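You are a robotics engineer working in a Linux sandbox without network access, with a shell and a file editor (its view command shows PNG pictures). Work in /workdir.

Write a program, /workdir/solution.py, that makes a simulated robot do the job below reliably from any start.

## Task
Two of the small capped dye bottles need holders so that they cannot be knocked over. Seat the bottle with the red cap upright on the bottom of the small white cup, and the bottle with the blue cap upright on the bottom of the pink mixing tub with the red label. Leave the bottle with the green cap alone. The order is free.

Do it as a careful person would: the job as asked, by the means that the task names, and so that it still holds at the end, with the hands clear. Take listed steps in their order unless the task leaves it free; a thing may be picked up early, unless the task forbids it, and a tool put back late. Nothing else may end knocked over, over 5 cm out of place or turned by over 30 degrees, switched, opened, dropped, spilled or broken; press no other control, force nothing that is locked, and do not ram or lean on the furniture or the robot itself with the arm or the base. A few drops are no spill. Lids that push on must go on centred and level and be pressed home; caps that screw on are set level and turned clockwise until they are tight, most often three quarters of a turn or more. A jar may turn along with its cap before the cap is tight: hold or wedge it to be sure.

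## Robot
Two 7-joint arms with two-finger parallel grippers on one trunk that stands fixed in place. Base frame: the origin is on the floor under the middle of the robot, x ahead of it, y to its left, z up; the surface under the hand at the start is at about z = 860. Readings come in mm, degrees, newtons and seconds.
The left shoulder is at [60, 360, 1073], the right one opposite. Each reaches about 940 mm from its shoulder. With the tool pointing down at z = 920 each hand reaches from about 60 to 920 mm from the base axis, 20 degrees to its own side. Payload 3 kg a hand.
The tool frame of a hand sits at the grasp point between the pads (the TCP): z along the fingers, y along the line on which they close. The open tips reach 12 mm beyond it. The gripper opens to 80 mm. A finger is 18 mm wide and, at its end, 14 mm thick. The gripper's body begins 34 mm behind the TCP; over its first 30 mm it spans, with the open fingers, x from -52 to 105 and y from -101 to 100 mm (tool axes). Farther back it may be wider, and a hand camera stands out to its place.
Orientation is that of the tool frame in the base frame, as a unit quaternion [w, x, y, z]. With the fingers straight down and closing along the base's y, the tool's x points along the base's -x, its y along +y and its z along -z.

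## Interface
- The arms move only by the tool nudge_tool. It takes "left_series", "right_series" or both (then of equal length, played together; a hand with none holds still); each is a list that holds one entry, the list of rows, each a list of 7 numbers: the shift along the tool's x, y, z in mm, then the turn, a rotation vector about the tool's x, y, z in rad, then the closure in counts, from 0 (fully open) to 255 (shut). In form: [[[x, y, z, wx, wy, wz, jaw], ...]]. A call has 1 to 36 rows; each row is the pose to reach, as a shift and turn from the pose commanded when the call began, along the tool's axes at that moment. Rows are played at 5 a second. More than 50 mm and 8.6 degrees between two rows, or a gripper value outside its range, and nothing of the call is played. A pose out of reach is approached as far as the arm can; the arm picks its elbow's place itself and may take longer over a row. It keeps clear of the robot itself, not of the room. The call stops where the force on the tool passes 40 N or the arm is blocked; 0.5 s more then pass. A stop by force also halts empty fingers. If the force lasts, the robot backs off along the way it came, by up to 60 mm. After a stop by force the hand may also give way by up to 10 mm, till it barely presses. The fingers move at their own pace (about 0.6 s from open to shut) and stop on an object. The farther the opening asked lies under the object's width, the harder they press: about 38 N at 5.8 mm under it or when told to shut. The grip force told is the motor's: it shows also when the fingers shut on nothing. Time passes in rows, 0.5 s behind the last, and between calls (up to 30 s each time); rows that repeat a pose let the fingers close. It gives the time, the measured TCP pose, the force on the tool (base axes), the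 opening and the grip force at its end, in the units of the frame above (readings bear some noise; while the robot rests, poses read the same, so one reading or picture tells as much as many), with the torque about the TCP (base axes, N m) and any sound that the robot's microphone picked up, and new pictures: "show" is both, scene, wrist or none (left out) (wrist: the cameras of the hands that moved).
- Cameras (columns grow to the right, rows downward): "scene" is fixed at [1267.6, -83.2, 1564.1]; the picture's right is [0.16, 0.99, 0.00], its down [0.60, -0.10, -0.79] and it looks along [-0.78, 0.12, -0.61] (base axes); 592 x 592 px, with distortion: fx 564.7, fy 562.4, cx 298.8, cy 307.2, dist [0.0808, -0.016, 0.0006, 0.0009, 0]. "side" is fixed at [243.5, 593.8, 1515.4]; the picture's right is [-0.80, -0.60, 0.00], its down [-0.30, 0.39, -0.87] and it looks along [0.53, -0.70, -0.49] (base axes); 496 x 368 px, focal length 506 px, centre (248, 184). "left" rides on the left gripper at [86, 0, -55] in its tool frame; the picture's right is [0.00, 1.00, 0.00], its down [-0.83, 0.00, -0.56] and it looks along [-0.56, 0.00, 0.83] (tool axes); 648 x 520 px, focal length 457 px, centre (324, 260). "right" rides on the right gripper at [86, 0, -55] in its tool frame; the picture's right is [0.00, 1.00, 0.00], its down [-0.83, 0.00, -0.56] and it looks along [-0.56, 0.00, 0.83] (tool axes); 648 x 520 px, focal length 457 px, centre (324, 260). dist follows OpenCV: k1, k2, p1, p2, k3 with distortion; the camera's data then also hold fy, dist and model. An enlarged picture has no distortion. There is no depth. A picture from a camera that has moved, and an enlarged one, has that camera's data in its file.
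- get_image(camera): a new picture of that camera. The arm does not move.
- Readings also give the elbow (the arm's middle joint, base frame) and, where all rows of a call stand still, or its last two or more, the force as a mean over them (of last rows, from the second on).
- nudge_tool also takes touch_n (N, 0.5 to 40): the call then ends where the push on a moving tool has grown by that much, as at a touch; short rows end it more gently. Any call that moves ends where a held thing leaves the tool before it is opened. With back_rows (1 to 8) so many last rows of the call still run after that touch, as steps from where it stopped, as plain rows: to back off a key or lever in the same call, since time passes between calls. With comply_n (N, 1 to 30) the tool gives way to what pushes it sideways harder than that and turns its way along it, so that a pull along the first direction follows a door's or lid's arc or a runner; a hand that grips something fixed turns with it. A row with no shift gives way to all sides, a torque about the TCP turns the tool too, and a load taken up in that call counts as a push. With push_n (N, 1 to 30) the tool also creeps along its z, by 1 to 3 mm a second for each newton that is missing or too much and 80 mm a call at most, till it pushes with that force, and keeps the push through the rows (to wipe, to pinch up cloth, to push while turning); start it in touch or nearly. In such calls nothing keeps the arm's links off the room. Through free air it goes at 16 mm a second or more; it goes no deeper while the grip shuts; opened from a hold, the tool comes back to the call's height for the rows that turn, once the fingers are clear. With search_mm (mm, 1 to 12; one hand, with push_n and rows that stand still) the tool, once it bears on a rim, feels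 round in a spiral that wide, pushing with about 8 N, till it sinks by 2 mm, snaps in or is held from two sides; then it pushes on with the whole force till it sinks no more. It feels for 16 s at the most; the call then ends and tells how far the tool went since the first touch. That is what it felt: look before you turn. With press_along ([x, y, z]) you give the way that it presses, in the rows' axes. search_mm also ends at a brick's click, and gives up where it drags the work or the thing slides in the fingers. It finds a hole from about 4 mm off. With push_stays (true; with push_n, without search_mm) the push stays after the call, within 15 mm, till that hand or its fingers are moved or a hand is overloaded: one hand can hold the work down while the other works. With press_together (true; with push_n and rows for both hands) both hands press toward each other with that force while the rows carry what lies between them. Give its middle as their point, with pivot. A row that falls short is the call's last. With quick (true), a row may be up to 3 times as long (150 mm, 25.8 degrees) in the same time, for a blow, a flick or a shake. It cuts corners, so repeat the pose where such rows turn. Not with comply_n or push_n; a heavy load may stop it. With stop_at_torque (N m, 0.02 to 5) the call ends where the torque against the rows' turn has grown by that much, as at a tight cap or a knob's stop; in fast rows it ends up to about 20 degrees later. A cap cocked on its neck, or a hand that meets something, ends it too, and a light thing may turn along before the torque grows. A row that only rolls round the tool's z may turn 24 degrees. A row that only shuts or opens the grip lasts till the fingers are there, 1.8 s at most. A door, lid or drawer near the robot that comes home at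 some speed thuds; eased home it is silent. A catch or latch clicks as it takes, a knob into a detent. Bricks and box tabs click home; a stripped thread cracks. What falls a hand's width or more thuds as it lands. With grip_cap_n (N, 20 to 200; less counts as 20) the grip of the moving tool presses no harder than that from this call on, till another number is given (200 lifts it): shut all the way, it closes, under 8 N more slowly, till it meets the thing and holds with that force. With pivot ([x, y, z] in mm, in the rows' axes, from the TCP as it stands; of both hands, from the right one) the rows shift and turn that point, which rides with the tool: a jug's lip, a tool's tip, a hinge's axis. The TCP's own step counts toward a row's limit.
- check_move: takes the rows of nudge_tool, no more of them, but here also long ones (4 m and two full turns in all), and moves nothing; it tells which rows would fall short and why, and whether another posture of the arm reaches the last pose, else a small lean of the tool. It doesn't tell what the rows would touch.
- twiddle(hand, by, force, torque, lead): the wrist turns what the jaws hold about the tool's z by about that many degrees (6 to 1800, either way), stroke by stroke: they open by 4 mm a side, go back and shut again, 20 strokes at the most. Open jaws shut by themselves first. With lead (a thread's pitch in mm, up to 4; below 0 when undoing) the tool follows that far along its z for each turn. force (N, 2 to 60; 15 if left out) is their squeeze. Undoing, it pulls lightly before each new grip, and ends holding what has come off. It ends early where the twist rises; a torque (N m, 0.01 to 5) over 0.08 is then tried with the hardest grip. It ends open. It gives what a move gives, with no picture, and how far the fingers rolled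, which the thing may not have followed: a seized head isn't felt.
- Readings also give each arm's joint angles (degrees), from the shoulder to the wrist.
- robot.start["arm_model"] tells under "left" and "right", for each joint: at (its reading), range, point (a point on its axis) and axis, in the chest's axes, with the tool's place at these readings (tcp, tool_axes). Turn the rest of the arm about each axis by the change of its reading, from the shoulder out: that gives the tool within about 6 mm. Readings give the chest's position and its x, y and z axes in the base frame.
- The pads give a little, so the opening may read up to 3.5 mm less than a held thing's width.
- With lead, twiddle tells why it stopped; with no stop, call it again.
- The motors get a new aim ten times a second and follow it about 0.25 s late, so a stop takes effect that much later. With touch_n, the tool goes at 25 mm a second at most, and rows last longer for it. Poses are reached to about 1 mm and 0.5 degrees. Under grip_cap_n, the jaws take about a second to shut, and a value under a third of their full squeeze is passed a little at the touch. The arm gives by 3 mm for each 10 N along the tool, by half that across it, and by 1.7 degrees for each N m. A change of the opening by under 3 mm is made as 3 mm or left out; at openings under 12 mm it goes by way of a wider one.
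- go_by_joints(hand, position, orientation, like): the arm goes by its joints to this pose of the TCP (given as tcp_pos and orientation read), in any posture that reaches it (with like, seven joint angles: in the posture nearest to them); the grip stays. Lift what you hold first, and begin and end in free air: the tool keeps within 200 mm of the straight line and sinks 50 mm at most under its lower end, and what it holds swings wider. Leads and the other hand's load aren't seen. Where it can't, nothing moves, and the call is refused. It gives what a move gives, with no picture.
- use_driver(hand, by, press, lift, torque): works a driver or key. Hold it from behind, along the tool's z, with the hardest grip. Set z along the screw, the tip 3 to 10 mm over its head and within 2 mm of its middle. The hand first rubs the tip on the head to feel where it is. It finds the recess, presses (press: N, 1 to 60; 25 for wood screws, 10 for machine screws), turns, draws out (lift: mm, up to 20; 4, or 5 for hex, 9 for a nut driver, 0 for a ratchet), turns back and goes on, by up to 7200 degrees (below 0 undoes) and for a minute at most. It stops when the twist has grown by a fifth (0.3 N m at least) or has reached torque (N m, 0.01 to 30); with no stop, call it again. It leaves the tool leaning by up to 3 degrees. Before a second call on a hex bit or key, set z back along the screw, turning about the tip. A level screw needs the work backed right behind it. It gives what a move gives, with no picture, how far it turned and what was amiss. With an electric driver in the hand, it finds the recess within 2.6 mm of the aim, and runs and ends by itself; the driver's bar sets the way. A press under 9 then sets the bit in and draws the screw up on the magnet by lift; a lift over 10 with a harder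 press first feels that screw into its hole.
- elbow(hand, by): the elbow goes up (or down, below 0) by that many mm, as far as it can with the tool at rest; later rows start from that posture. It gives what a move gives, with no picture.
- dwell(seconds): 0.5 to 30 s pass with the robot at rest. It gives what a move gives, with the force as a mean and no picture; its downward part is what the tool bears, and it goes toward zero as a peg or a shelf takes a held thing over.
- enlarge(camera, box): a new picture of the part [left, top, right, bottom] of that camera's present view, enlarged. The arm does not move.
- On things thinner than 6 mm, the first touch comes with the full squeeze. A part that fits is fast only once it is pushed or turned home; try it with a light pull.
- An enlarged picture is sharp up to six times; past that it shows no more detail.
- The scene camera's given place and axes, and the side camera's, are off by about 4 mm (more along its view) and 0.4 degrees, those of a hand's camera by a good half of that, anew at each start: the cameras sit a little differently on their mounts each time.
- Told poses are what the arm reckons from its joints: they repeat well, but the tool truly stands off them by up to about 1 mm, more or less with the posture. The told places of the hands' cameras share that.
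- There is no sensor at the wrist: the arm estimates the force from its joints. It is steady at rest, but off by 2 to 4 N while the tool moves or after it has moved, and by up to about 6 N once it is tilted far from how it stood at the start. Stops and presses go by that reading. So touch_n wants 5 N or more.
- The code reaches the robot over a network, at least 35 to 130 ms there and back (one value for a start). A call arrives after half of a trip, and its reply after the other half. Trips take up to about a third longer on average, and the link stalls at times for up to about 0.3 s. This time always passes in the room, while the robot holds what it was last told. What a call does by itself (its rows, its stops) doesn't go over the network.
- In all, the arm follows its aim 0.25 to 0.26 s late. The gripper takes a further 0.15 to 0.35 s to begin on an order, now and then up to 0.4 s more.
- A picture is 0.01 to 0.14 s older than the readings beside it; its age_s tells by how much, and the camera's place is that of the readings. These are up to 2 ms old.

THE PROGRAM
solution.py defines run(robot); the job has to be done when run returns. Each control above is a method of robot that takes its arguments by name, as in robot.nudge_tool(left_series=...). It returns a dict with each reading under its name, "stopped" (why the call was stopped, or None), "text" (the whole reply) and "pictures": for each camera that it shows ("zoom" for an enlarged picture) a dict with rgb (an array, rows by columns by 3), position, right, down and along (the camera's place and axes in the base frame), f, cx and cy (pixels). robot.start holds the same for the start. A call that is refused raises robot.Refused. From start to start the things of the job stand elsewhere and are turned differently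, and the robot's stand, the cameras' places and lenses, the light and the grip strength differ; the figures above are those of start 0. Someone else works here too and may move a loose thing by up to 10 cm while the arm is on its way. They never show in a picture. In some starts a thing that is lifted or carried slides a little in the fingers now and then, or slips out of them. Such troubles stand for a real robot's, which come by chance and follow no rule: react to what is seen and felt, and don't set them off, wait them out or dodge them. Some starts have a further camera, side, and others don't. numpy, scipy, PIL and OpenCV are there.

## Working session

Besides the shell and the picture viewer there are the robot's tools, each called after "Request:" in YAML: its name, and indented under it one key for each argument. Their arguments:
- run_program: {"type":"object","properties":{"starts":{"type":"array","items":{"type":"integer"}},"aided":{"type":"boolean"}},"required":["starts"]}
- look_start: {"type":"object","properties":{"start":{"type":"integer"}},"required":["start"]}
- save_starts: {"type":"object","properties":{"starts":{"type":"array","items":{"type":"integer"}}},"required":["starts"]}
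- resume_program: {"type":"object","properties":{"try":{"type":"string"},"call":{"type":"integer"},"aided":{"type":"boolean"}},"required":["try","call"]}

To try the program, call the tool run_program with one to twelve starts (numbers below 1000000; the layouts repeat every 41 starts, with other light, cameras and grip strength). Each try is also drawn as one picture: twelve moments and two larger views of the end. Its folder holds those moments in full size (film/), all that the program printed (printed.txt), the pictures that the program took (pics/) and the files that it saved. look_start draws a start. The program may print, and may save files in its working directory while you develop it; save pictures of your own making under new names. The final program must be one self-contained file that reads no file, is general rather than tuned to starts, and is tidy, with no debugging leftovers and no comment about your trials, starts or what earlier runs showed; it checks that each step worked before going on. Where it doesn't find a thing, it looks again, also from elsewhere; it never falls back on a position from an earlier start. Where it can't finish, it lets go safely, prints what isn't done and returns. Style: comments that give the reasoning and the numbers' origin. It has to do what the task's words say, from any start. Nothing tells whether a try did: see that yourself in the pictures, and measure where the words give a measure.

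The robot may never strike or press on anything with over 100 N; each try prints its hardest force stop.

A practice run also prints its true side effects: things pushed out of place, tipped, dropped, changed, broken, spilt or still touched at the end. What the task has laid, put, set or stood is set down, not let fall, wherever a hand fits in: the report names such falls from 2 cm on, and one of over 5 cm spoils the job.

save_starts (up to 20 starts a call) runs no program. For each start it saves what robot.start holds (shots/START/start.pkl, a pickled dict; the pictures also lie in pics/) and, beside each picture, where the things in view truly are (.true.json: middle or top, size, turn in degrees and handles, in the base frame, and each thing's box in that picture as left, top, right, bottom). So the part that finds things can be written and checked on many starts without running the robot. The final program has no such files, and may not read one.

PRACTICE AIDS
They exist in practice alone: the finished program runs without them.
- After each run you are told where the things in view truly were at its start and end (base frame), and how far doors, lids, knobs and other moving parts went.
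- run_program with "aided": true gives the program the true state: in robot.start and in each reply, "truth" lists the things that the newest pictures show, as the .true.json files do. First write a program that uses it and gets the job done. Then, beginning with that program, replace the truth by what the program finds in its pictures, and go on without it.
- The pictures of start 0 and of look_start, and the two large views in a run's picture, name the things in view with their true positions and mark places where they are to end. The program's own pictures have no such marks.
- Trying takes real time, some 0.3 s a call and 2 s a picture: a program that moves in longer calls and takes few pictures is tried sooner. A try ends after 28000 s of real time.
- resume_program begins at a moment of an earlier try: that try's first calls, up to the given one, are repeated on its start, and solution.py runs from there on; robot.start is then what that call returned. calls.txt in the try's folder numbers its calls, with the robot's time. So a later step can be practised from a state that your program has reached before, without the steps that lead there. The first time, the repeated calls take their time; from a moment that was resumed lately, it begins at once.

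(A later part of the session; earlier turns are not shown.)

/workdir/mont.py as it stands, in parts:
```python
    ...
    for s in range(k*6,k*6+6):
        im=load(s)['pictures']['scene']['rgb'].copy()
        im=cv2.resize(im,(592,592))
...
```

View /workdir/view/scene0.png

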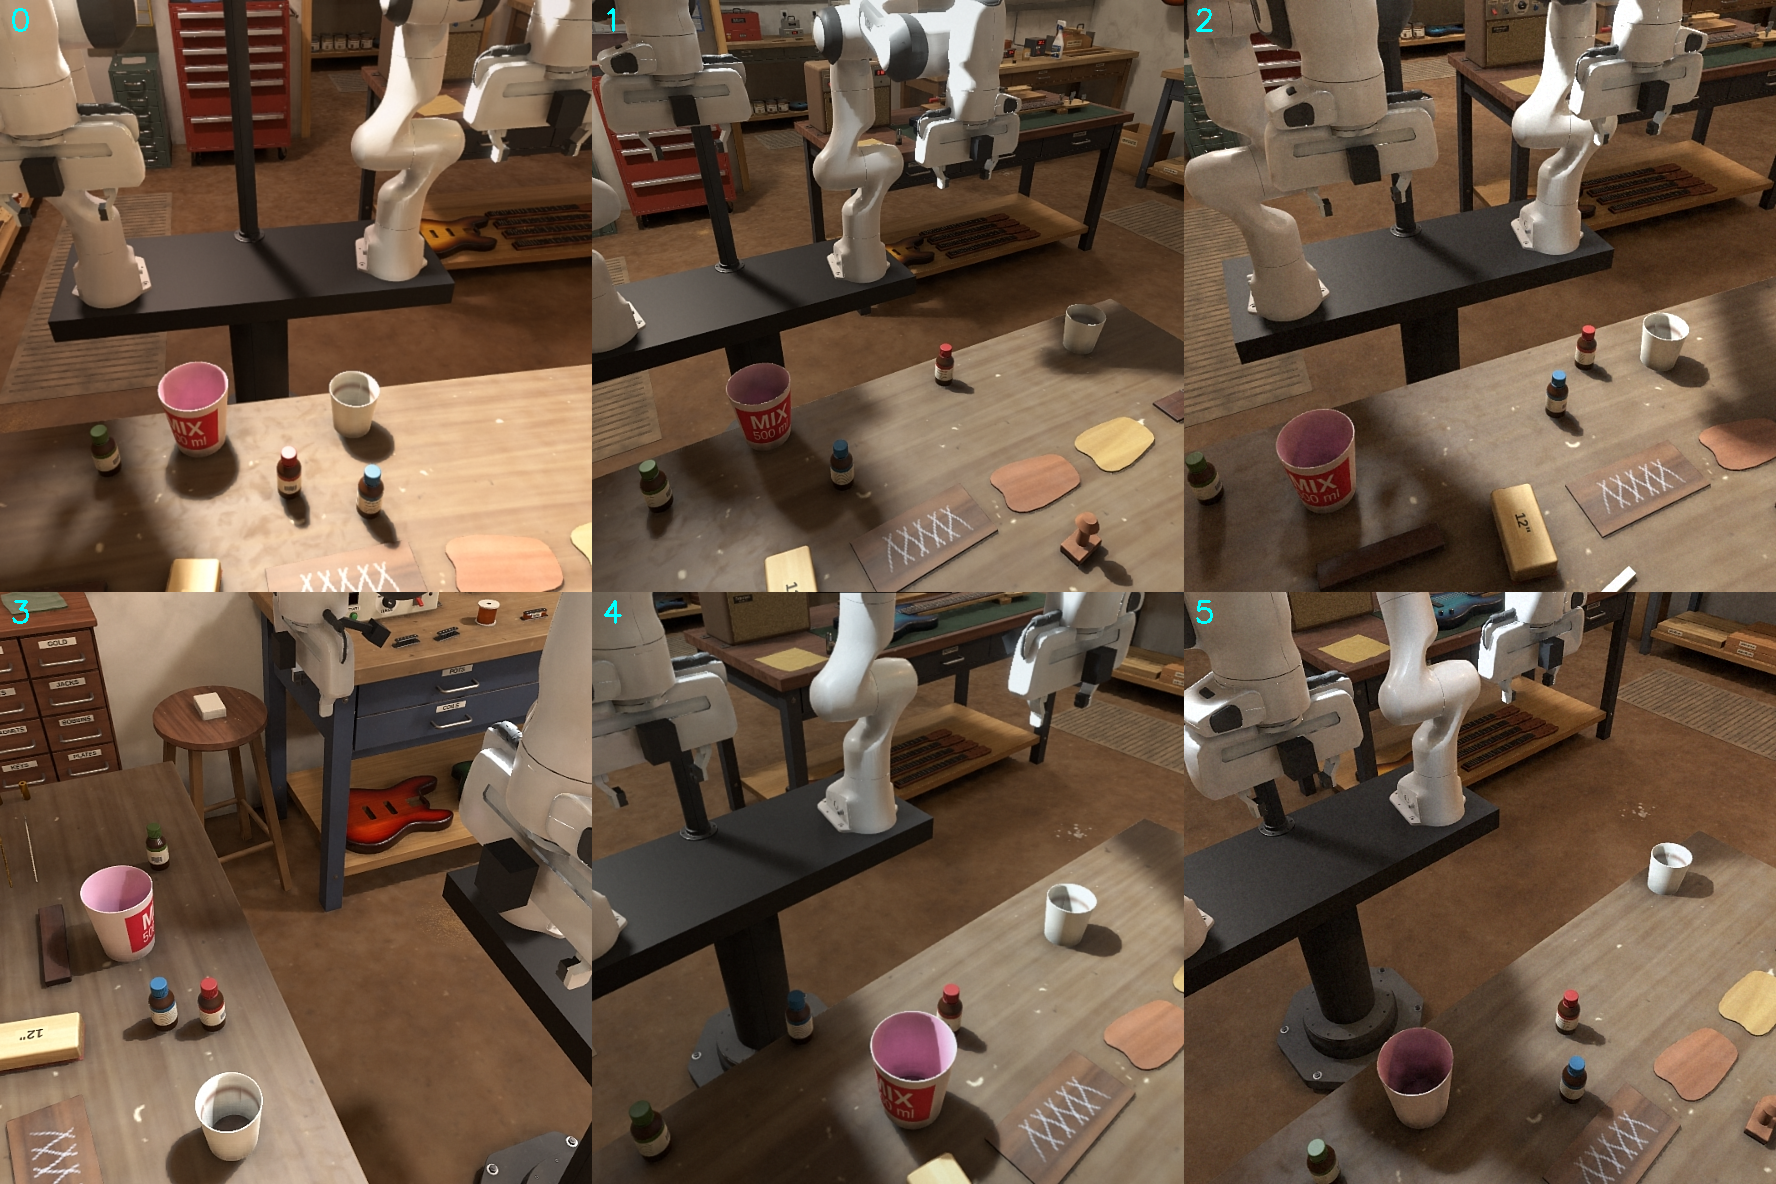

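View /workdir/view/scene3.png

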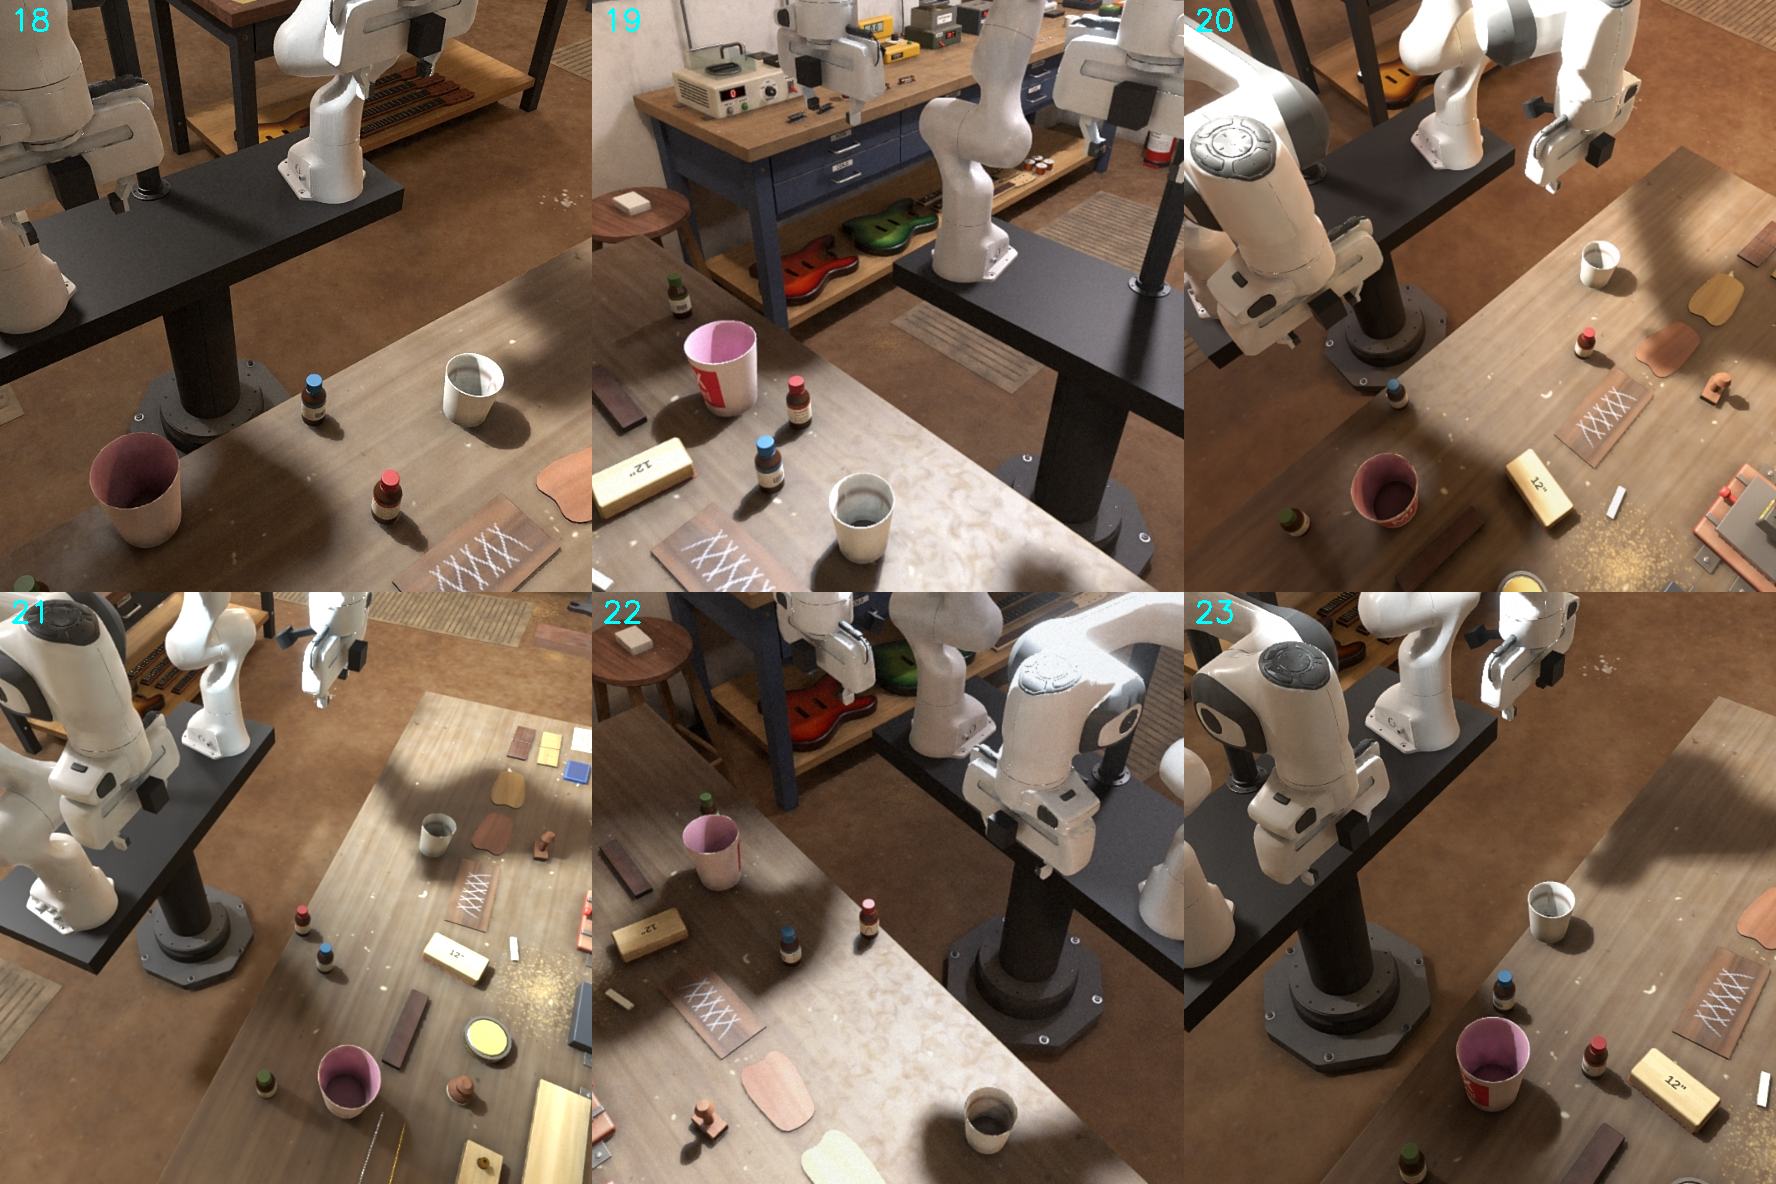

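```bash
cd /workdir; cat > common.py <<'E'
import pickle, json, glob, os, numpy as np
def load(s): return pickle.load(open(f'/workdir/shots/{s}/start.pkl','rb'))
NM={'cherry dye bottle':'red','ocean dye bottle':'blue','moss dye bottle':'green','mixing cup':'cup','stained mixing tub':'tub'}
def truth(s):
    T={}
    for f in glob.glob(f'/workdir/shots/{s}/pics/*.true.json'):
        for t in json.load(open(f))['things']:
            if t['name'] in NM: T[NM[t['name']]]=np.array(t['centre'][:2])
    return T
def starts(): return sorted(int(x) for x in os.listdir('/workdir/shots'))
E
python3 -c "
from common import *
for s in starts():
    T=truth(s)
    L=np.array([60,360]);R=np.array([60,-360])
    o=f'{s:2d} '
    for a,b in (('red','cup'),('blue','tub')):
        for n,S in (('L',L),('R',R)):
            o+=f'{n}:{np.linalg.norm(T[a]-S):4.0f}/{np.linalg.norm(T[b]-S):4.0f} '
        o+=' | '
    ks=list(T)
    d=sorted((round(np.linalg.norm(T[a]-T[b])),a,b) for i,a in enumerate(ks) for b in ks[:i])
    print(o,d[:2])
"
cat > mont2.py <<'E'
from common import *
import cv2
ims=[]
for s in (3,5,9,13,22,24):
    for c in ('right','left'):
        im=load(s)['pictures'][c]['rgb'].copy()
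        cv2.putText(im,f'{s}{c}',(10,30),0,1,(0,255,255),2)
        ims.append(cv2.resize(im,(486,390),interpolation=cv2.INTER_AREA))
M=np.vstack([np.hstack(ims[i:i+4]) for i in (0,4,8)])
cv2.imwrite('view/hands.png',M[...,::-1])
E
python3 mont2.py
```

```text
 0 L: 815/ 668 R: 797/ 765  | L: 816/ 786 R: 887/ 642  |  [(114, 'blue', 'red'), (139, 'green', 'tub')]
 1 L: 673/ 718 R: 885/1139  | L: 878/ 787 R: 848/ 677  |  [(171, 'tub', 'blue'), (293, 'blue', 'red')]
 2 L: 630/ 627 R: 729/ 846  | L: 747/ 985 R: 738/ 648  |  [(129, 'blue', 'red'), (136, 'cup', 'red')]
 3 L: 866/ 783 R: 662/ 740  | L: 927/1055 R: 717/ 727  |  [(66, 'blue', 'red'), (168, 'tub', 'blue')]
 4 L: 791/ 672 R: 758/ 906  | L: 792/ 895 R: 581/ 765  |  [(126, 'tub', 'red'), (184, 'tub', 'blue')]
 5 L: 817/ 653 R: 842/1023  | L: 924/ 905 R: 884/ 707  |  [(114, 'blue', 'red'), (218, 'tub', 'blue')]
 6 L: 804/ 838 R: 707/ 855  | L: 898/1147 R: 700/ 763  |  [(121, 'blue', 'red'), (162, 'cup', 'red')]
 7 L: 751/ 693 R: 891/1058  | L: 732/ 732 R: 823/ 673  |  [(74, 'blue', 'red'), (153, 'green', 'tub')]
 8 L: 782/ 835 R: 672/ 796  | L:1100/1007 R: 669/ 688  |  [(126, 'cup', 'red'), (159, 'tub', 'blue')]
 9 L: 823/ 736 R:1095/1129  | L: 773/ 893 R: 668/ 868  |  [(143, 'green', 'blue'), (179, 'cup', 'red')]
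10 L: 726/ 685 R: 874/ 955  | L: 894/ 931 R: 867/ 755  |  [(144, 'cup', 'red'), (185, 'tub', 'blue')]
11 L: 629/ 677 R: 786/ 714  | L: 887/ 990 R: 724/ 714  |  [(118, 'cup', 'red'), (144, 'tub', 'blue')]
12 L: 552/ 743 R: 838/ 859  | L: 609/1074 R: 712/ 680  |  [(131, 'green', 'tub'), (162, 'blue', 'cup')]
13 L: 694/ 634 R: 638/ 976  | L: 772/ 879 R: 754/ 601  |  [(119, 'blue', 'red'), (144, 'green', 'tub')]
14 L: 688/ 814 R: 790/ 914  | L: 723/ 814 R: 633/ 812  |  [(131, 'tub', 'cup'), (139, 'tub', 'red')]
15 L: 597/ 704 R: 907/1109  | L: 720/ 791 R: 862/ 612  |  [(193, 'blue', 'red'), (208, 'cup', 'red')]
16 L: 793/ 586 R:1021/ 962  | L: 753/ 817 R: 925/ 790  |  [(102, 'blue', 'red'), (181, 'green', 'tub')]
17 L: 826/ 640 R: 904/ 953  | L: 663/ 769 R: 798/ 683  |  [(151, 'green', 'tub'), (164, 'blue', 'red')]
18 L: 898/ 754 R: 796/ 825  | L: 753/ 941 R: 640/ 599  |  [(151, 'green', 'tub'), (170, 'blue', 'red')]
19 L: 834/ 792 R: 697/ 847  | L: 882/ 939 R: 809/ 711  |  [(115, 'blue', 'red'), (123, 'tub', 'red')]
20 L: 772/ 623 R: 819/ 833  | L: 833/1013 R: 541/ 672  |  [(155, 'green', 'tub'), (181, 'tub', 'blue')]
21 L: 842/ 799 R: 566/ 865  | L: 942/1193 R: 639/ 793  |  [(101, 'blue', 'red'), (255, 'tub', 'blue')]
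22 L: 632/ 682 R: 716/1081  | L: 779/ 904 R: 813/ 713  |  [(148, 'blue', 'red'), (252, 'tub', 'blue')]
23 L: 973/ 706 R: 772/ 647  | L: 833/ 966 R: 608/ 655  |  [(140, 'tub', 'blue'), (152, 'tub', 'red')]
24 L: 637/ 613 R: 661/ 787  | L: 730/ 704 R: 539/ 620  |  [(100, 'tub', 'red'), (103, 'tub', 'blue')]
25 L: 892/ 750 R: 839/ 938  | L: 893/ 962 R: 645/ 624  |  [(108, 'tub', 'blue'), (250, 'blue', 'red')]
26 L: 637/ 736 R: 822/ 963  | L: 703/ 784 R: 817/ 764  |  [(82, 'blue', 'red'), (142, 'cup', 'red')]
27 L: 899/ 624 R: 836/ 735  | L: 730/ 847 R: 776/ 663  |  [(107, 'blue', 'cup'), (177, 'blue', 'red')]
28 L: 707/ 798 R: 851/ 862  | L: 757/ 944 R: 646/ 740  |  [(107, 'cup', 'red'), (188, 'tub', 'blue')]
29 L: 738/ 647 R: 644/ 895  | L:1035/ 921 R: 753/ 646  |  [(121, 'tub', 'blue'), (217, 'tub', 'red')]
```

View /workdir/view/hands.png

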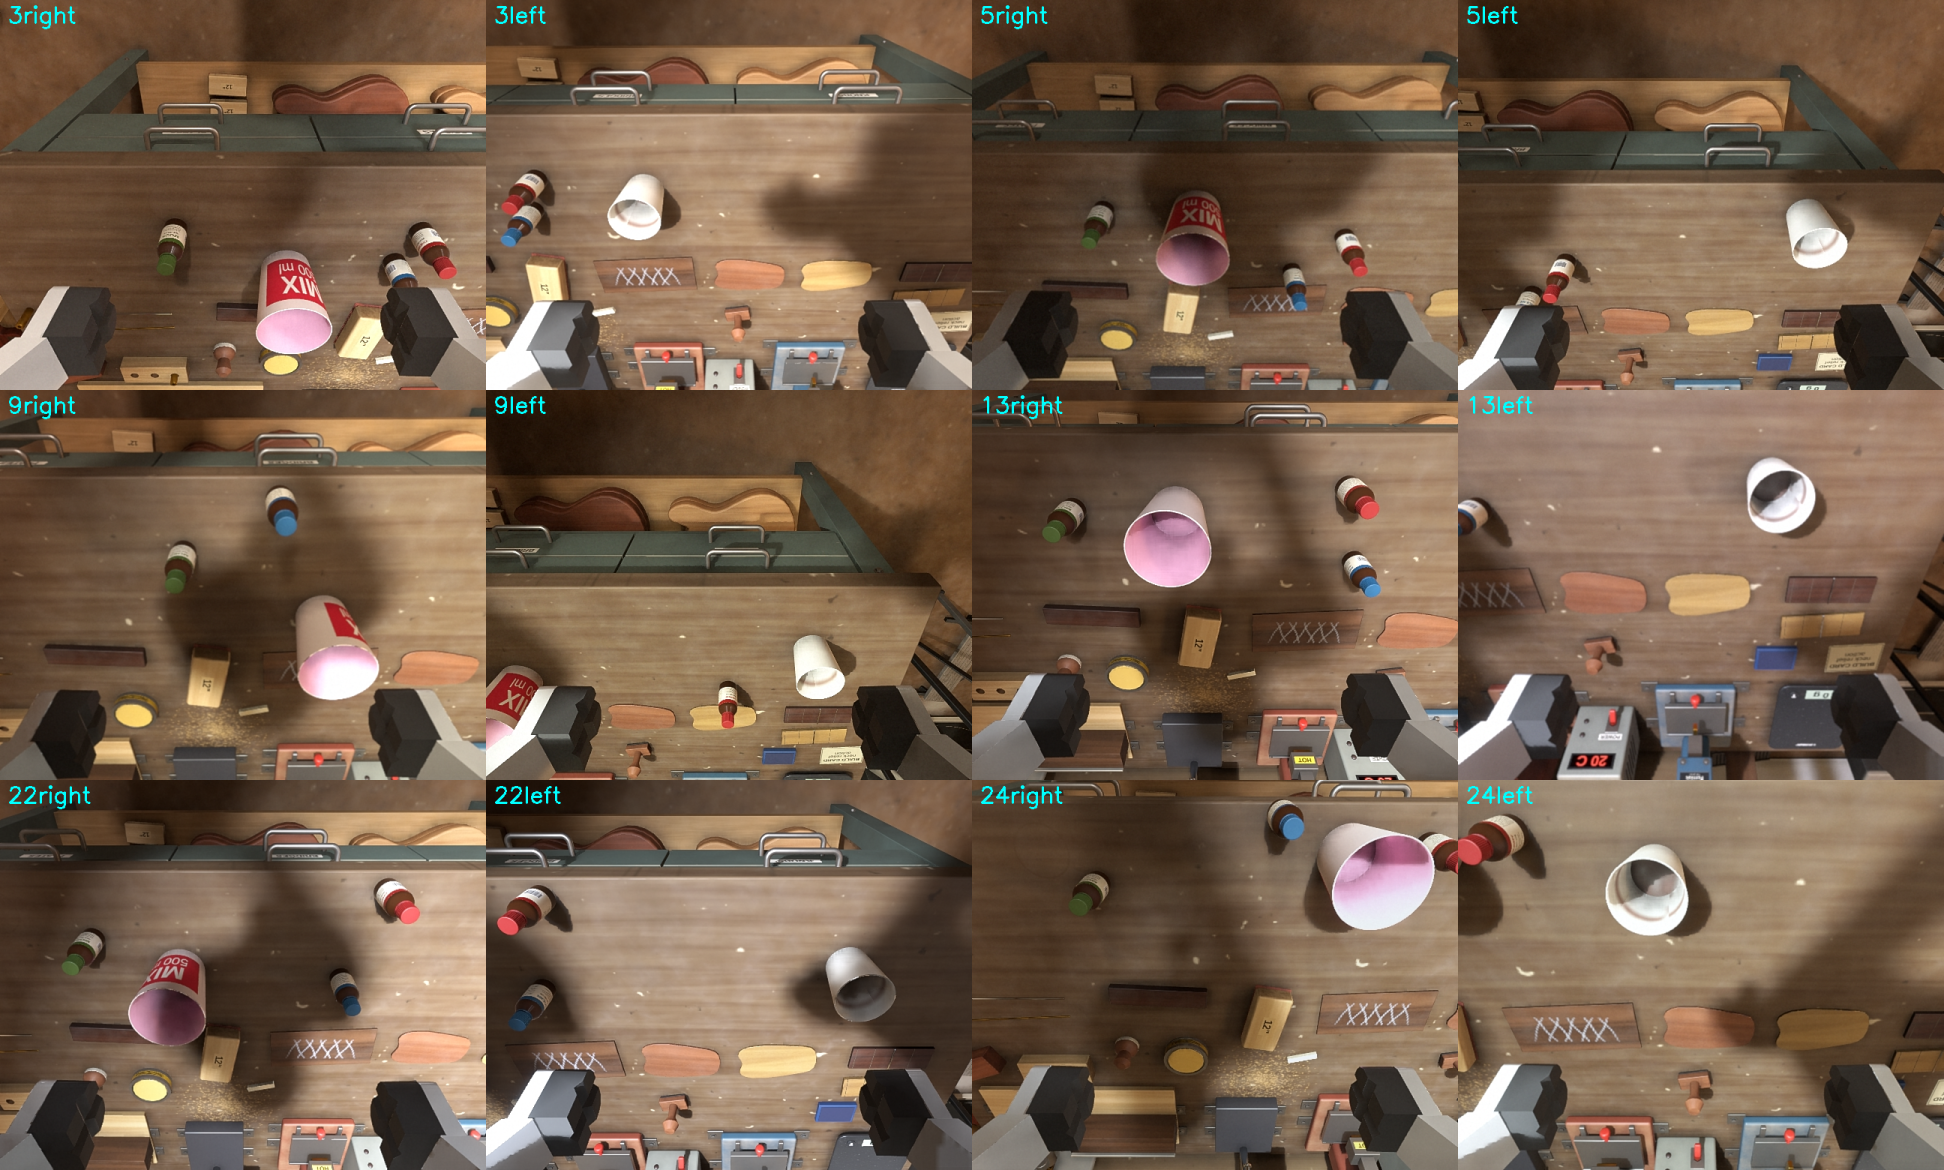

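```bash
cd /workdir; cat > explore_lib.py <<'E'
import numpy as np, pickle
from scipy.spatial.transform import Rotation as Rot
NM={'cherry dye bottle':'red','ocean dye bottle':'blue','moss dye bottle':'green','mixing cup':'cup','stained mixing tub':'tub'}
def rotm(q): return Rot.from_quat([q[1],q[2],q[3],q[0]]).as_matrix()
DOWN=np.diag([-1.,1,-1])
def tool(yaw,lean=0,roll=0):
    return Rot.from_euler('z',yaw,degrees=True).as_matrix()@Rot.from_euler('y',-lean,degrees=True).as_matrix()@Rot.from_euler('x',roll,degrees=True).as_matrix()@DOWN
class B:
    def __init__(s,robot):
        s.r=robot; s.last=robot.start; s.jaw={'left':0,'right':0}; s.T={}; s.n=0; s.upd(robot.start)
    def upd(s,rep):
        s.last=rep
        tr=rep.get('truth')
        if tr:
            if isinstance(tr,dict): tr=tr.get('things',tr)
            for t in tr:
                if t['name'] in NM: s.T[NM[t['name']]]=t
        return rep
    def pose(s,h): return np.array(s.last[h+'_tcp_pos']),rotm(s.last[h+'_orientation'])
    def rows(s,h,p,R,jaw,step=40,astep=7):
        p0,R0=s.pose(h)
        d=R0.T@(np.array(p)-p0); w=Rot.from_matrix(R0.T@R).as_rotvec()
        n=int(max(1,np.ceil(np.linalg.norm(d)/step),np.ceil(np.degrees(np.linalg.norm(w))/astep)))
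        return [list(map(float,[*(d*k/n),*(w*k/n),jaw])) for k in range(1,n+1)]
    def move(s,h,p,R,width=None,step=40,**kw):
        if width is not None: s.jaw[h]=round(255*(1-width/80))
        rows=s.rows(h,p,R,s.jaw[h],step)
        rep=s.upd(s.r.nudge_tool(**{h+'_series':[rows]},**kw))
        pp,RR=s.pose(h)
        print(h,'t',rep['time_s'],'err',np.round(pp-p,1),round(np.degrees(Rot.from_matrix(RR.T@R).magnitude()),2),'F',rep[h+'_wrist_force'],'w',rep[h+'_width'],rep[h+'_gripper_force'],rep['stopped'])
        return rep
    def save(s,rep,name):
        pickle.dump(rep,open(f'{name}.pkl','wb'))
E
cat explore_lib.py > solution.py; cat >> solution.py <<'E'
def run(robot):
    b=B(robot)
    print(robot.start['truth'])
    # reach
    for z in (950,1050,1100):
      for lean in (0,10,20,30):
        out=[]
        for r in (790,810,830,850,870,890,910):
            p=np.array([60+r*np.cos(.35),-360+r*np.sin(.35),z])
            rows=b.rows('right',p,tool(np.degrees(.35),lean),0,step=4000,astep=400)
            rep=robot.check_move(right_series=[rows])
            if z==950 and lean==0 and r in (790,850): print(rep)
            print(z,lean,r,rep['text'][:200].replace('\n',' | '))
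    T=b.T
    red=np.array(T['red']['centre']); tub=np.array(T['tub']['centre']); cup=np.array(T['cup']['centre'])
    rep=b.move('right',[tub[0],tub[1],1040],tool(0),show='both'); b.save(rep,'tub_above'); print(rep['text'])
    rep=b.move('right',[tub[0]+86,tub[1],1060],tool(0),show='wrist'); b.save(rep,'tub_cam')
    rep=b.move('right',[red[0],red[1],1000],tool(20),show='wrist'); b.save(rep,'red_above')
    rep=b.move('right',[red[0],red[1],941],tool(20),width=40,show='both'); b.save(rep,'red_at')
    rep=b.move('right',[red[0],red[1],941],tool(20),width=0,show='both'); b.save(rep,'red_grip'); print(rep['text'])
    rep=b.move('right',[red[0],red[1],1060],tool(20),show='both'); b.save(rep,'red_up'); print(rep['text'])
    rep=b.move('right',[cup[0],cup[1],1060],tool(20),show='both'); b.save(rep,'red_overcup')
    rep=b.move('right',[cup[0],cup[1],960],tool(20),show='both'); b.save(rep,'red_incup')
    rep=b.move('right',[cup[0],cup[1],938],tool(20),step=2,touch_n=5,show='both'); b.save(rep,'red_down'); print(rep['text'])
    p,R=b.pose('right')
    rep=b.move('right',p,R,width=32,show='both'); b.save(rep,'red_open'); print(rep['text'])
    rep=b.move('right',p+[0,0,90],R,show='both'); b.save(rep,'red_done'); print(rep['truth'])
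E
```

```text
(no output)
```

Request:
run_program:
  starts: [0]
  aided: true

```text
start 0: the program ran to its end; ended at 21 s after 95 calls; force stops 0; side effects: none; picture: runs/003_start0/film.png
truly, at the start (base frame, mm): cherry dye bottle middle [781.0, -20.0, 902.0], turned -161.0 degrees; mixing cup middle [674.0, 97.0, 900.0], turned -166.0 degrees; ocean dye bottle middle [828.0, 84.0, 902.0], turned 89.0 degrees; stained mixing tub middle [664.0, -143.0, 918.0], turned 62.0 degrees; moss dye bottle middle [700.0, -277.0, 902.0], turned -90.0 degrees
truly, at the end (base frame, mm): cherry dye bottle middle [842.0, 9.0, 873.0], turned 102.0 degrees; mixing cup middle [674.0, 97.0, 900.0], turned -166.0 degrees; ocean dye bottle middle [828.0, 84.0, 902.0], turned 89.0 degrees; stained mixing tub middle [664.0, -143.0, 918.0], turned 62.0 degrees; pencilled walnut plate middle [930.0, 30.0, 862.0], turned -87.0 degrees; frets drawer middle [786.0, -20.0, 740.0], slid to 0.0 (shut 0.0, open 320.0); cherry headstock veneer middle [930.0, 232.0, 862.0], turned -94.0 degrees; radius sanding block middle [935.0, -160.0, 875.0], turned -10.0 degrees; moss dye bottle middle [700.0, -277.0, 902.0], turned -90.0 degrees; rubber stamp middle [1040.0, 210.0, 894.0], turned -80.0 degrees; bridges drawer middle [786.0, -20.0, 635.0], slid to 0.0 (shut 0.0, open 320.0); maple headstock veneer middle [930.0, 402.0, 862.0], turned -85.0 degrees; bone nut blank middle [1040.0, -80.0, 863.0], turned -75.0 degrees
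truly, parts that move: frets drawer slides from 0 (shut) to 320 (open) mm: 0 at the start, 0 to 0 on the way, 0 at the end; bridges drawer slides from 0 (shut) to 320 (open) mm: 0 at the start, 0 to 0 on the way, 0 at the end; branding press die slides from 0 (shut) to 22 (open) mm: 0 at the start, 0 to 0 on the way, 0 at the end; branding press sliding table slides from 0 (shut) to 140 (open) mm: 0 at the start, 0 to 0 on the way, 0 at the end; nuts drawer slides from 0 (shut) to 320 (open) mm: 0 at the start, 0 to 0 on the way, 0 at the end
n: [-0.001, -0.175, 0.985, 0.0]
right_wrist_force: [0.2, 0.8, 1.6]
right_mean force: [0.11, 0.75, 1.54]
right_moment: [-0.23, 0.1, 0.18]
right_width: 32.1
right_gripper_force: 0.2
right_joint angles: [32.1, 48.9, 7.3, 64.3, -6.0, 67.2, 19.2]
right_elbow: [302.1, -196.0, 1218.9]
right joints allow a turn about the tool's z of: [110.0, -240.0]
chest position: [0.0, -0.0, 1073.1]
chest axes: [[1.0, 0.0, 0.0], [0.0, 1.0, 0.0], [0.0, 0.0, 1.0]]
right t 21.1 err [ 0.3 -0.4 -0.5] 0.0 F [0.8, -0.3, -0.5] w 32.1 0.2 None
[{'name': 'cherry dye bottle', 'centre': [842.0, 9.0, 873.0], 'size': [35.0, 35.0, 85.0], 'yaw': 102.0, 'tilt': 93, 'foot_top_z': [846.0, 900.0]}, {'name': 'mixing cup', 'centre': [674.0, 97.0, 900.0], 'size': [76.0, 74.0, 80.0], 'yaw': -166.0, 'tilt': 0, 'foot_top_z': [860.0, 940.0]}, {'name': 'ocean dye bottle', 'centre': [828.0, 84.0, 902.0], 'size': [35.0, 35.0, 85.0], 'yaw': 89.0, 'tilt': 0, 'foot_top_z': [860.0, 945.0]}, {'name': 'stained mixing tub', 'centre': [664.0, -143.0, 918.0], 'size': [100.0, 98.0, 115.0], 'yaw': 62.0, 'tilt': 0, 'foot_top_z': [860.0, 975.0]}, {'name': 'pencilled walnut plate', 'centre': [930.0, 30.0, 862.0], 'size': [190.0, 90.0, 4.0], 'yaw': -87.0, 'tilt': 0, 'foot_top_z': [860.0, 864.0]}, {'name':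 'frets drawer', 'centre': [786.0, -20.0, 740.0], 'handles': [[596.0, -20.0, 751.0]], 'moves': 'slides', 'axis': [-1.0, 0.0, 0.0], 'now': 0.0, 'shut_open': [0.0, 320.0]}, {'name': 'cherry headstock veneer', 'centre': [930.0, 232.0, 862.0], 'size': [137.0, 84.0, 4.0], 'yaw': -94.0, 'tilt': 0, 'foot_top_z': [860.0, 864.0]}, {'name': 'radius sanding block', 'centre': [935.0, -160.0, 875.0], 'size': [120.0, 60.0, 31.0], 'yaw': -10.0, 'tilt': 0, 'foot_top_z': [860.0, 891.0]}, {'name': 'moss dye bottle', 'centre': [700.0, -277.0, 902.0], 'size': [35.0, 35.0, 85.0], 'yaw': -90.0, 'tilt': 0, 'foot_top_z': [860.0, 945.0]}, {'name': 'rubber stamp', 'centre': [1040.0, 210.0, 894.0], 'size': [52.0, 30.0, 68.0], 'yaw': -80.0, 'tilt': 0, 'foot_top_z': [860.0, 928.0]}, {'name': 'bridges drawer', 'centre': [786.0, -20.0, 635.0], 'handles': [[596.0, -20.0, 646.0]], 'moves': 'slides', 'axis': [-1.0, 0.0, 0.0], 'now': 0.0, 'shut_open': [0.0, 320.0]}, {'name': 'maple headstock veneer', 'centre': [930.0, 402.0, 862.0], 'size': [137.0, 84.0, 4.0], 'yaw': -85.0, 'tilt': 0, 'foot_top_z': [860.0, 864.0]}, {'name': 'bone nut blank', 'centre': [1040.0, -80.0, 863.0], 'size': [55.0, 12.0, 7.0], 'yaw': -75.0, 'tilt': 0, 'foot_top_z': [860.0, 867.0]}]
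```

```bash
cd /workdir; ls runs/003_start0 runs/003_start0/*/; cut -c1-260 runs/003_start0/printed.txt | sed -n '2,240p' | grep -v "chest" | awk 'NR<90 && NR%1==0 {print substr($0,1,170)} NR>=90' | head -150
```

```text
runs/003_start0:
calls.txt
film
film.png
pics
printed.txt
red_above.pkl
red_at.pkl
red_done.pkl
red_down.pkl
red_grip.pkl
red_incup.pkl
red_open.pkl
red_overcup.pkl
red_up.pkl
solution.py
tub_above.pkl
tub_cam.pkl

runs/003_start0/film/:
00_0s.png
01_6s.png
02_10s.png
03_12s.png
04_13s.png
05_14s.png
06_14s.png
07_16s.png
08_19s.png
09_20s.png
10_21s.png
11_21s.png

runs/003_start0/pics/:
000_left.json
000_left.png
000_right.json
000_right.png
000_scene.json
000_scene.png
000_side.json
000_side.png
085_right.json
085_right.png
085_scene.json
085_scene.png
086_right.json
086_right.png
087_right.json
087_right.png
088_right.json
088_right.png
088_scene.json
088_scene.png
089_right.json
089_right.png
089_scene.json
089_scene.png
090_right.json
090_right.png
090_scene.json
090_scene.png
091_right.json
091_right.png
091_scene.json
091_scene.png
092_right.json
092_right.png
092_scene.json
092_scene.png
093_right.json
093_right.png
093_scene.json
093_scene.png
094_right.json
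094_right.png
094_scene.json
094_scene.png
095_right.json
095_right.png
095_scene.json
095_scene.png
{'stopped': None, 'text': 'every row is in reach', 'every row is in reach': '', 'truth': [{'name': 'cherry dye bottle', 'centre': [781.0, -20.0, 902.0], 'size': [35.0, 35
950 0 790 every row is in reach
950 0 810 right hand would fall short: row 1 (row 1: the arm is stretched; short by 13.0 mm and 1.0 degrees; no clear posture reaches the last pose from here; it does wit
950 0 830 right hand would fall short: row 1 (row 1: the arm is stretched; short by 46.0 mm and 2.0 degrees; no clear posture reaches the last pose from here; it does wit
{'stopped': None, 'text': 'right hand would fall short: row 1 (row 1: the arm is stretched; short by 80.0 mm and 4.0 degrees; no clear posture reaches the last pose from 
950 0 850 right hand would fall short: row 1 (row 1: the arm is stretched; short by 80.0 mm and 4.0 degrees; no clear posture reaches the last pose from here)
950 0 870 right hand would fall short: row 1 (row 1: the arm is stretched; short by 111.0 mm and 5.0 degrees; no clear posture reaches the last pose from here)
950 0 890 right hand would fall short: row 1 (row 1: the arm is stretched; short by 140.0 mm and 6.0 degrees; no clear posture reaches the last pose from here)
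950 0 910 right hand would fall short: row 1 (row 1: the arm is stretched; short by 168.0 mm and 7.0 degrees; no clear posture reaches the last pose from here)
950 10 790 every row is in reach
950 10 810 every row is in reach
950 10 830 every row is in reach
950 10 850 right hand would fall short: row 1 (row 1: the arm is stretched; short by 20.0 mm and 1.0 degrees; no clear posture reaches the last pose from here; it does wi
950 10 870 right hand would fall short: row 1 (row 1: the arm is stretched; short by 54.0 mm and 3.0 degrees; no clear posture reaches the last pose from here)
950 10 890 right hand would fall short: row 1 (row 1: the arm is stretched; short by 88.0 mm and 4.0 degrees; no clear posture reaches the last pose from here)
950 10 910 right hand would fall short: row 1 (row 1: the arm is stretched; short by 119.0 mm and 6.0 degrees; no clear posture reaches the last pose from here)
950 20 790 every row is in reach
950 20 810 every row is in reach
950 20 830 every row is in reach
950 20 850 every row is in reach
950 20 870 every row is in reach
950 20 890 right hand would fall short: row 1 (row 1: the arm is stretched; short by 32.0 mm and 2.0 degrees; no clear posture reaches the last pose from here)
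950 20 910 right hand would fall short: row 1 (row 1: the arm is stretched; short by 68.0 mm and 4.0 degrees; no clear posture reaches the last pose from here)
950 30 790 every row is in reach
950 30 810 every row is in reach
950 30 830 every row is in reach
950 30 850 every row is in reach
950 30 870 every row is in reach
950 30 890 every row is in reach
950 30 910 right hand would fall short: row 1 (row 1: the arm is stretched; short by 18.0 mm and 1.0 degrees; no clear posture reaches the last pose from here)
1050 0 790 right hand would fall short: row 1 (row 1: the arm is stretched; short by 11.0 mm and 1.0 degrees; no clear posture reaches the last pose from here; it does wi
1050 0 810 right hand would fall short: row 1 (row 1: the arm is stretched; short by 44.0 mm and 3.0 degrees; no clear posture reaches the last pose from here; it does wi
1050 0 830 right hand would fall short: row 1 (row 1: the arm is stretched; short by 74.0 mm and 4.0 degrees; no clear posture reaches the last pose from here; it does wi
1050 0 850 right hand would fall short: row 1 (row 1: the arm is stretched; short by 102.0 mm and 6.0 degrees; no clear posture reaches the last pose from here)
1050 0 870 right hand would fall short: row 1 (row 1: the arm is stretched; short by 129.0 mm and 7.0 degrees; no clear posture reaches the last pose from here)
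1050 0 890 right hand would fall short: row 1 (row 1: the arm is stretched; short by 156.0 mm and 8.0 degrees; no clear posture reaches the last pose from here)
1050 0 910 right hand would fall short: row 1 (row 1: the arm is stretched; short by 181.0 mm and 9.0 degrees; no clear posture reaches the last pose from here)
1050 10 790 every row is in reach
1050 10 810 every row is in reach
1050 10 830 right hand would fall short: row 1 (row 1: the arm is stretched; short by 12.0 mm and 1.0 degrees; no clear posture reaches the last pose from here; it does w
1050 10 850 right hand would fall short: row 1 (row 1: the arm is stretched; short by 47.0 mm and 3.0 degrees; no clear posture reaches the last pose from here; it does w
1050 10 870 right hand would fall short: row 1 (row 1: the arm is stretched; short by 80.0 mm and 5.0 degrees; no clear posture reaches the last pose from here)
1050 10 890 right hand would fall short: row 1 (row 1: the arm is stretched; short by 110.0 mm and 7.0 degrees; no clear posture reaches the last pose from here)
1050 10 910 right hand would fall short: row 1 (row 1: the arm is stretched; short by 139.0 mm and 8.0 degrees; no clear posture reaches the last pose from here)
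1050 20 790 every row is in reach
1050 20 810 every row is in reach
1050 20 830 every row is in reach
1050 20 850 every row is in reach
1050 20 870 right hand would fall short: row 1 (row 1: the arm is stretched; short by 19.0 mm and 1.0 degrees; no clear posture reaches the last pose from here; it does w
1050 20 890 right hand would fall short: row 1 (row 1: the arm is stretched; short by 55.0 mm and 4.0 degrees; no clear posture reaches the last pose from here)
1050 20 910 right hand would fall short: row 1 (row 1: the arm is stretched; short by 89.0 mm and 6.0 degrees; no clear posture reaches the last pose from here)
1050 30 790 every row is in reach
1050 30 810 every row is in reach
1050 30 830 every row is in reach
1050 30 850 every row is in reach
1050 30 870 every row is in reach
1050 30 890 every row is in reach
1050 30 910 right hand would fall short: row 1 (row 1: the arm is stretched; short by 34.0 mm and 3.0 degrees; no clear posture reaches the last pose from here)
1100 0 790 right hand would fall short: row 1 (row 1: the arm is stretched; short by 34.0 mm and 2.0 degrees; no clear posture reaches the last pose from here; it does wi
1100 0 810 right hand would fall short: row 1 (row 1: the arm is stretched; short by 61.0 mm and 4.0 degrees; no clear posture reaches the last pose from here; it does wi
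1100 0 830 right hand would fall short: row 1 (row 1: the arm is stretched; short by 90.0 mm and 6.0 degrees; no clear posture reaches the last pose from here)
1100 0 850 right hand would fall short: row 1 (row 1: the arm is stretched; short by 116.0 mm and 7.0 degrees; no clear posture reaches the last pose from here)
1100 0 870 right hand would fall short: row 1 (row 1: the arm is stretched; short by 141.0 mm and 8.0 degrees; no clear posture reaches the last pose from here)
1100 0 890 right hand would fall short: row 1 (row 1: the arm is stretched; short by 165.0 mm and 9.0 degrees; no clear posture reaches the last pose from here)
1100 0 910 right hand would fall short: row 1 (row 1: the arm is stretched; short by 188.0 mm and 10.0 degrees; no clear posture reaches the last pose from here)
1100 10 790 every row is in reach
1100 10 810 every row is in reach
1100 10 830 right hand would fall short: row 1 (row 1: the arm is stretched; short by 34.0 mm and 2.0 degrees; no clear posture reaches the last pose from here; it does w
1100 10 850 right hand would fall short: row 1 (row 1: the arm is stretched; short by 67.0 mm and 4.0 degrees; no clear posture reaches the last pose from here; it does w
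1100 10 870 right hand would fall short: row 1 (row 1: the arm is stretched; short by 97.0 mm and 6.0 degrees; no clear posture reaches the last pose from here)
1100 10 890 right hand would fall short: row 1 (row 1: the arm is stretched; short by 125.0 mm and 8.0 degrees; no clear posture reaches the last pose from here)
1100 10 910 right hand would fall short: row 1 (row 1: the arm is stretched; short by 152.0 mm and 8.0 degrees; no clear posture reaches the last pose from here)
1100 20 790 every row is in reach
1100 20 810 every row is in reach
1100 20 830 every row is in reach
1100 20 850 every row is in reach
1100 20 870 right hand would fall short: row 1 (row 1: the arm is stretched; short by 41.0 mm and 3.0 degrees; no clear posture reaches the last pose from here; it does w
1100 20 890 right hand would fall short: row 1 (row 1: the arm is stretched; short by 72.0 mm and 6.0 degrees; no clear posture reaches the last pose from here)
1100 20 910 right hand would fall short: row 1 (row 1: the arm is stretched; short by 106.0 mm and 7.0 degrees; no clear posture reaches the last pose from here)
1100 30 790 every row is in reach
1100 30 810 every row is in reach
1100 30 830 every row is in reach
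1100 30 850 every row is in reach
1100 30 870 every row is in reach
1100 30 890 right hand would fall short: row 1 (row 1: the arm is stretched; short by 17.0 mm and 2.0 degrees; no clear posture reaches the last pose from here)
1100 30 910 right hand would fall short: row 1 (row 1: the arm is stretched; short by 51.0 mm and 4.0 degrees; no clear posture reaches the last pose from here)
right t 5.5 err [-0.3  1.2  0.7] 0.16 F [-1.2, 0.0, 1.2] w 79.9 0.1 None
time_s: 5.5
left_tcp_pos: [607.5, 331.9, 1278.8]
left_orientation: [0.0, 0.0, 1.0, 0.0]
left_wrist_force: [-0.7, 0.3, -0.4]
left_moment: [-0.02, 0.0, 0.03]
left_width: 79.9
left_gripper_force: 0.0
left_joint angles: [2.9, -0.5, 0.0, 88.5, 0.0, 92.0, 2.9]
left_elbow: [140.0, 356.0, 1389.9]
right_tcp_pos: [663.7, -141.8, 1040.7]
right_orientation: [0.0, 0.001, 1.0, -0.001]
right_wrist_force: [-1.2, 0.0, 1.2]
right_moment: [-0.15, -0.07, 0.04]
right_width: 79.9
right_gripper_force: 0.1
right_joint angles: [12.4, 17.9, 8.4, 99.3, -3.0, 63.1, 21.8]
right_elbow: [228.2, -311.0, 1349.1]
right joints allow a turn about the tool's z of: [100.0, -240.0]
right t 6.7 err [ 0.  -0.7 -0.4] 0.26 F [-0.5, -0.9, 0.7] w 79.9 0.1 None
right t 8.8 err [-0.9  0.3  0. ] 0.44 F [0.2, -0.6, 1.7] w 79.9 0.1 None
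right t 10.3 err [1.1 0.3 0.4] 0.27 F [-1.7, 0.7, -0.2] w 40.0 0.0 None
right t 11.6 err [ 0.  -0.5  0.2] 0.51 F [-0.1, 0.2, 0.1] w 22.5 38.2 None
time_s: 11.6
left_tcp_pos: [607.8, 332.1, 1278.6]
left_orientation: [0.0, 0.0, 1.0, 0.0]
left_wrist_force: [-0.2, 1.1, 0.1]
left_moment: [-0.15, 0.09, 0.11]
left_width: 79.9
left_gripper_force: 0.1
left_joint angles: [2.9, -0.5, 0.0, 88.5, 0.0, 92.0, 2.9]
left_elbow: [139.9, 355.9, 1389.8]
right_tcp_pos: [781.0, -20.5, 941.2]
right_orientation: [-0.002, -0.171, 0.985, -0.003]
right_wrist_force: [-0.1, 0.2, 0.1]
right_moment: [-0.4, -0.04, 0.04]
right_width: 22.5
right_gripper_force: 38.2
right_joint angles: [22.6, 61.8, 6.5, 40.6, -6.1, 78.0, 7.3]
right_elbow: [349.0, -229.0, 1150.1]
right joints allow a turn about the tool's z of: [120.0, -220.0]
right t 12.7 err [ -2.   -0.8 -59.6] 0.3 F [1.5, 1.2, -0.3] w 0.0 29.4 stopped in row 3 (right hand): the held thing left the tool; the commanded pose is now the measured one
time_s: 12.7
left_tcp_pos: [607.8, 332.0, 1278.6]
left_orientation: [0.0, 0.0, 1.0, 0.0]
left_wrist_force: [-0.5, 1.3, 0.2]
left_moment: [-0.17, 0.09, 0.08]
left_width: 79.9
left_gripper_force: 0.1
left_joint angles: [2.9, -0.5, 0.0, 88.5, 0.0, 92.0, 2.9]
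left_elbow: [139.9, 355.9, 1389.8]
right_tcp_pos: [779.0, -20.8, 1000.4]
right_orientation: [0.001, -0.175, 0.985, -0.002]
right_wrist_force: [1.5, 1.2, -0.3]
right_moment: [-0.46, 0.05, 0.06]
right_width: 0.0
right_gripper_force: 29.4
right_joint angles: [23.6, 65.4, 6.4, 25.5, -6.0, 89.2, 6.2]
right_elbow: [351.0, -223.0, 1129.9]
right hand out of reach, approached as far as the arm can: row 2 (row 2: the arm is stretched; short by 20.0 mm and 0.0 degrees)
right joints allow a turn about the tool's z of: [110.0, -220.0]
stopped in row 3 (right hand): the held thing left the tool; the commanded pose is now the measured one
right t 14.4 err [ 0.3 -0.8 -0.3] 0.5 F [0.6, 1.3, 0.2] w 0.0 29.4 None
right t 15.7 err [-0.7  1.6  0.3] 0.47 F [0.2, -0.1, 0.7] w 0.0 29.1 None
```

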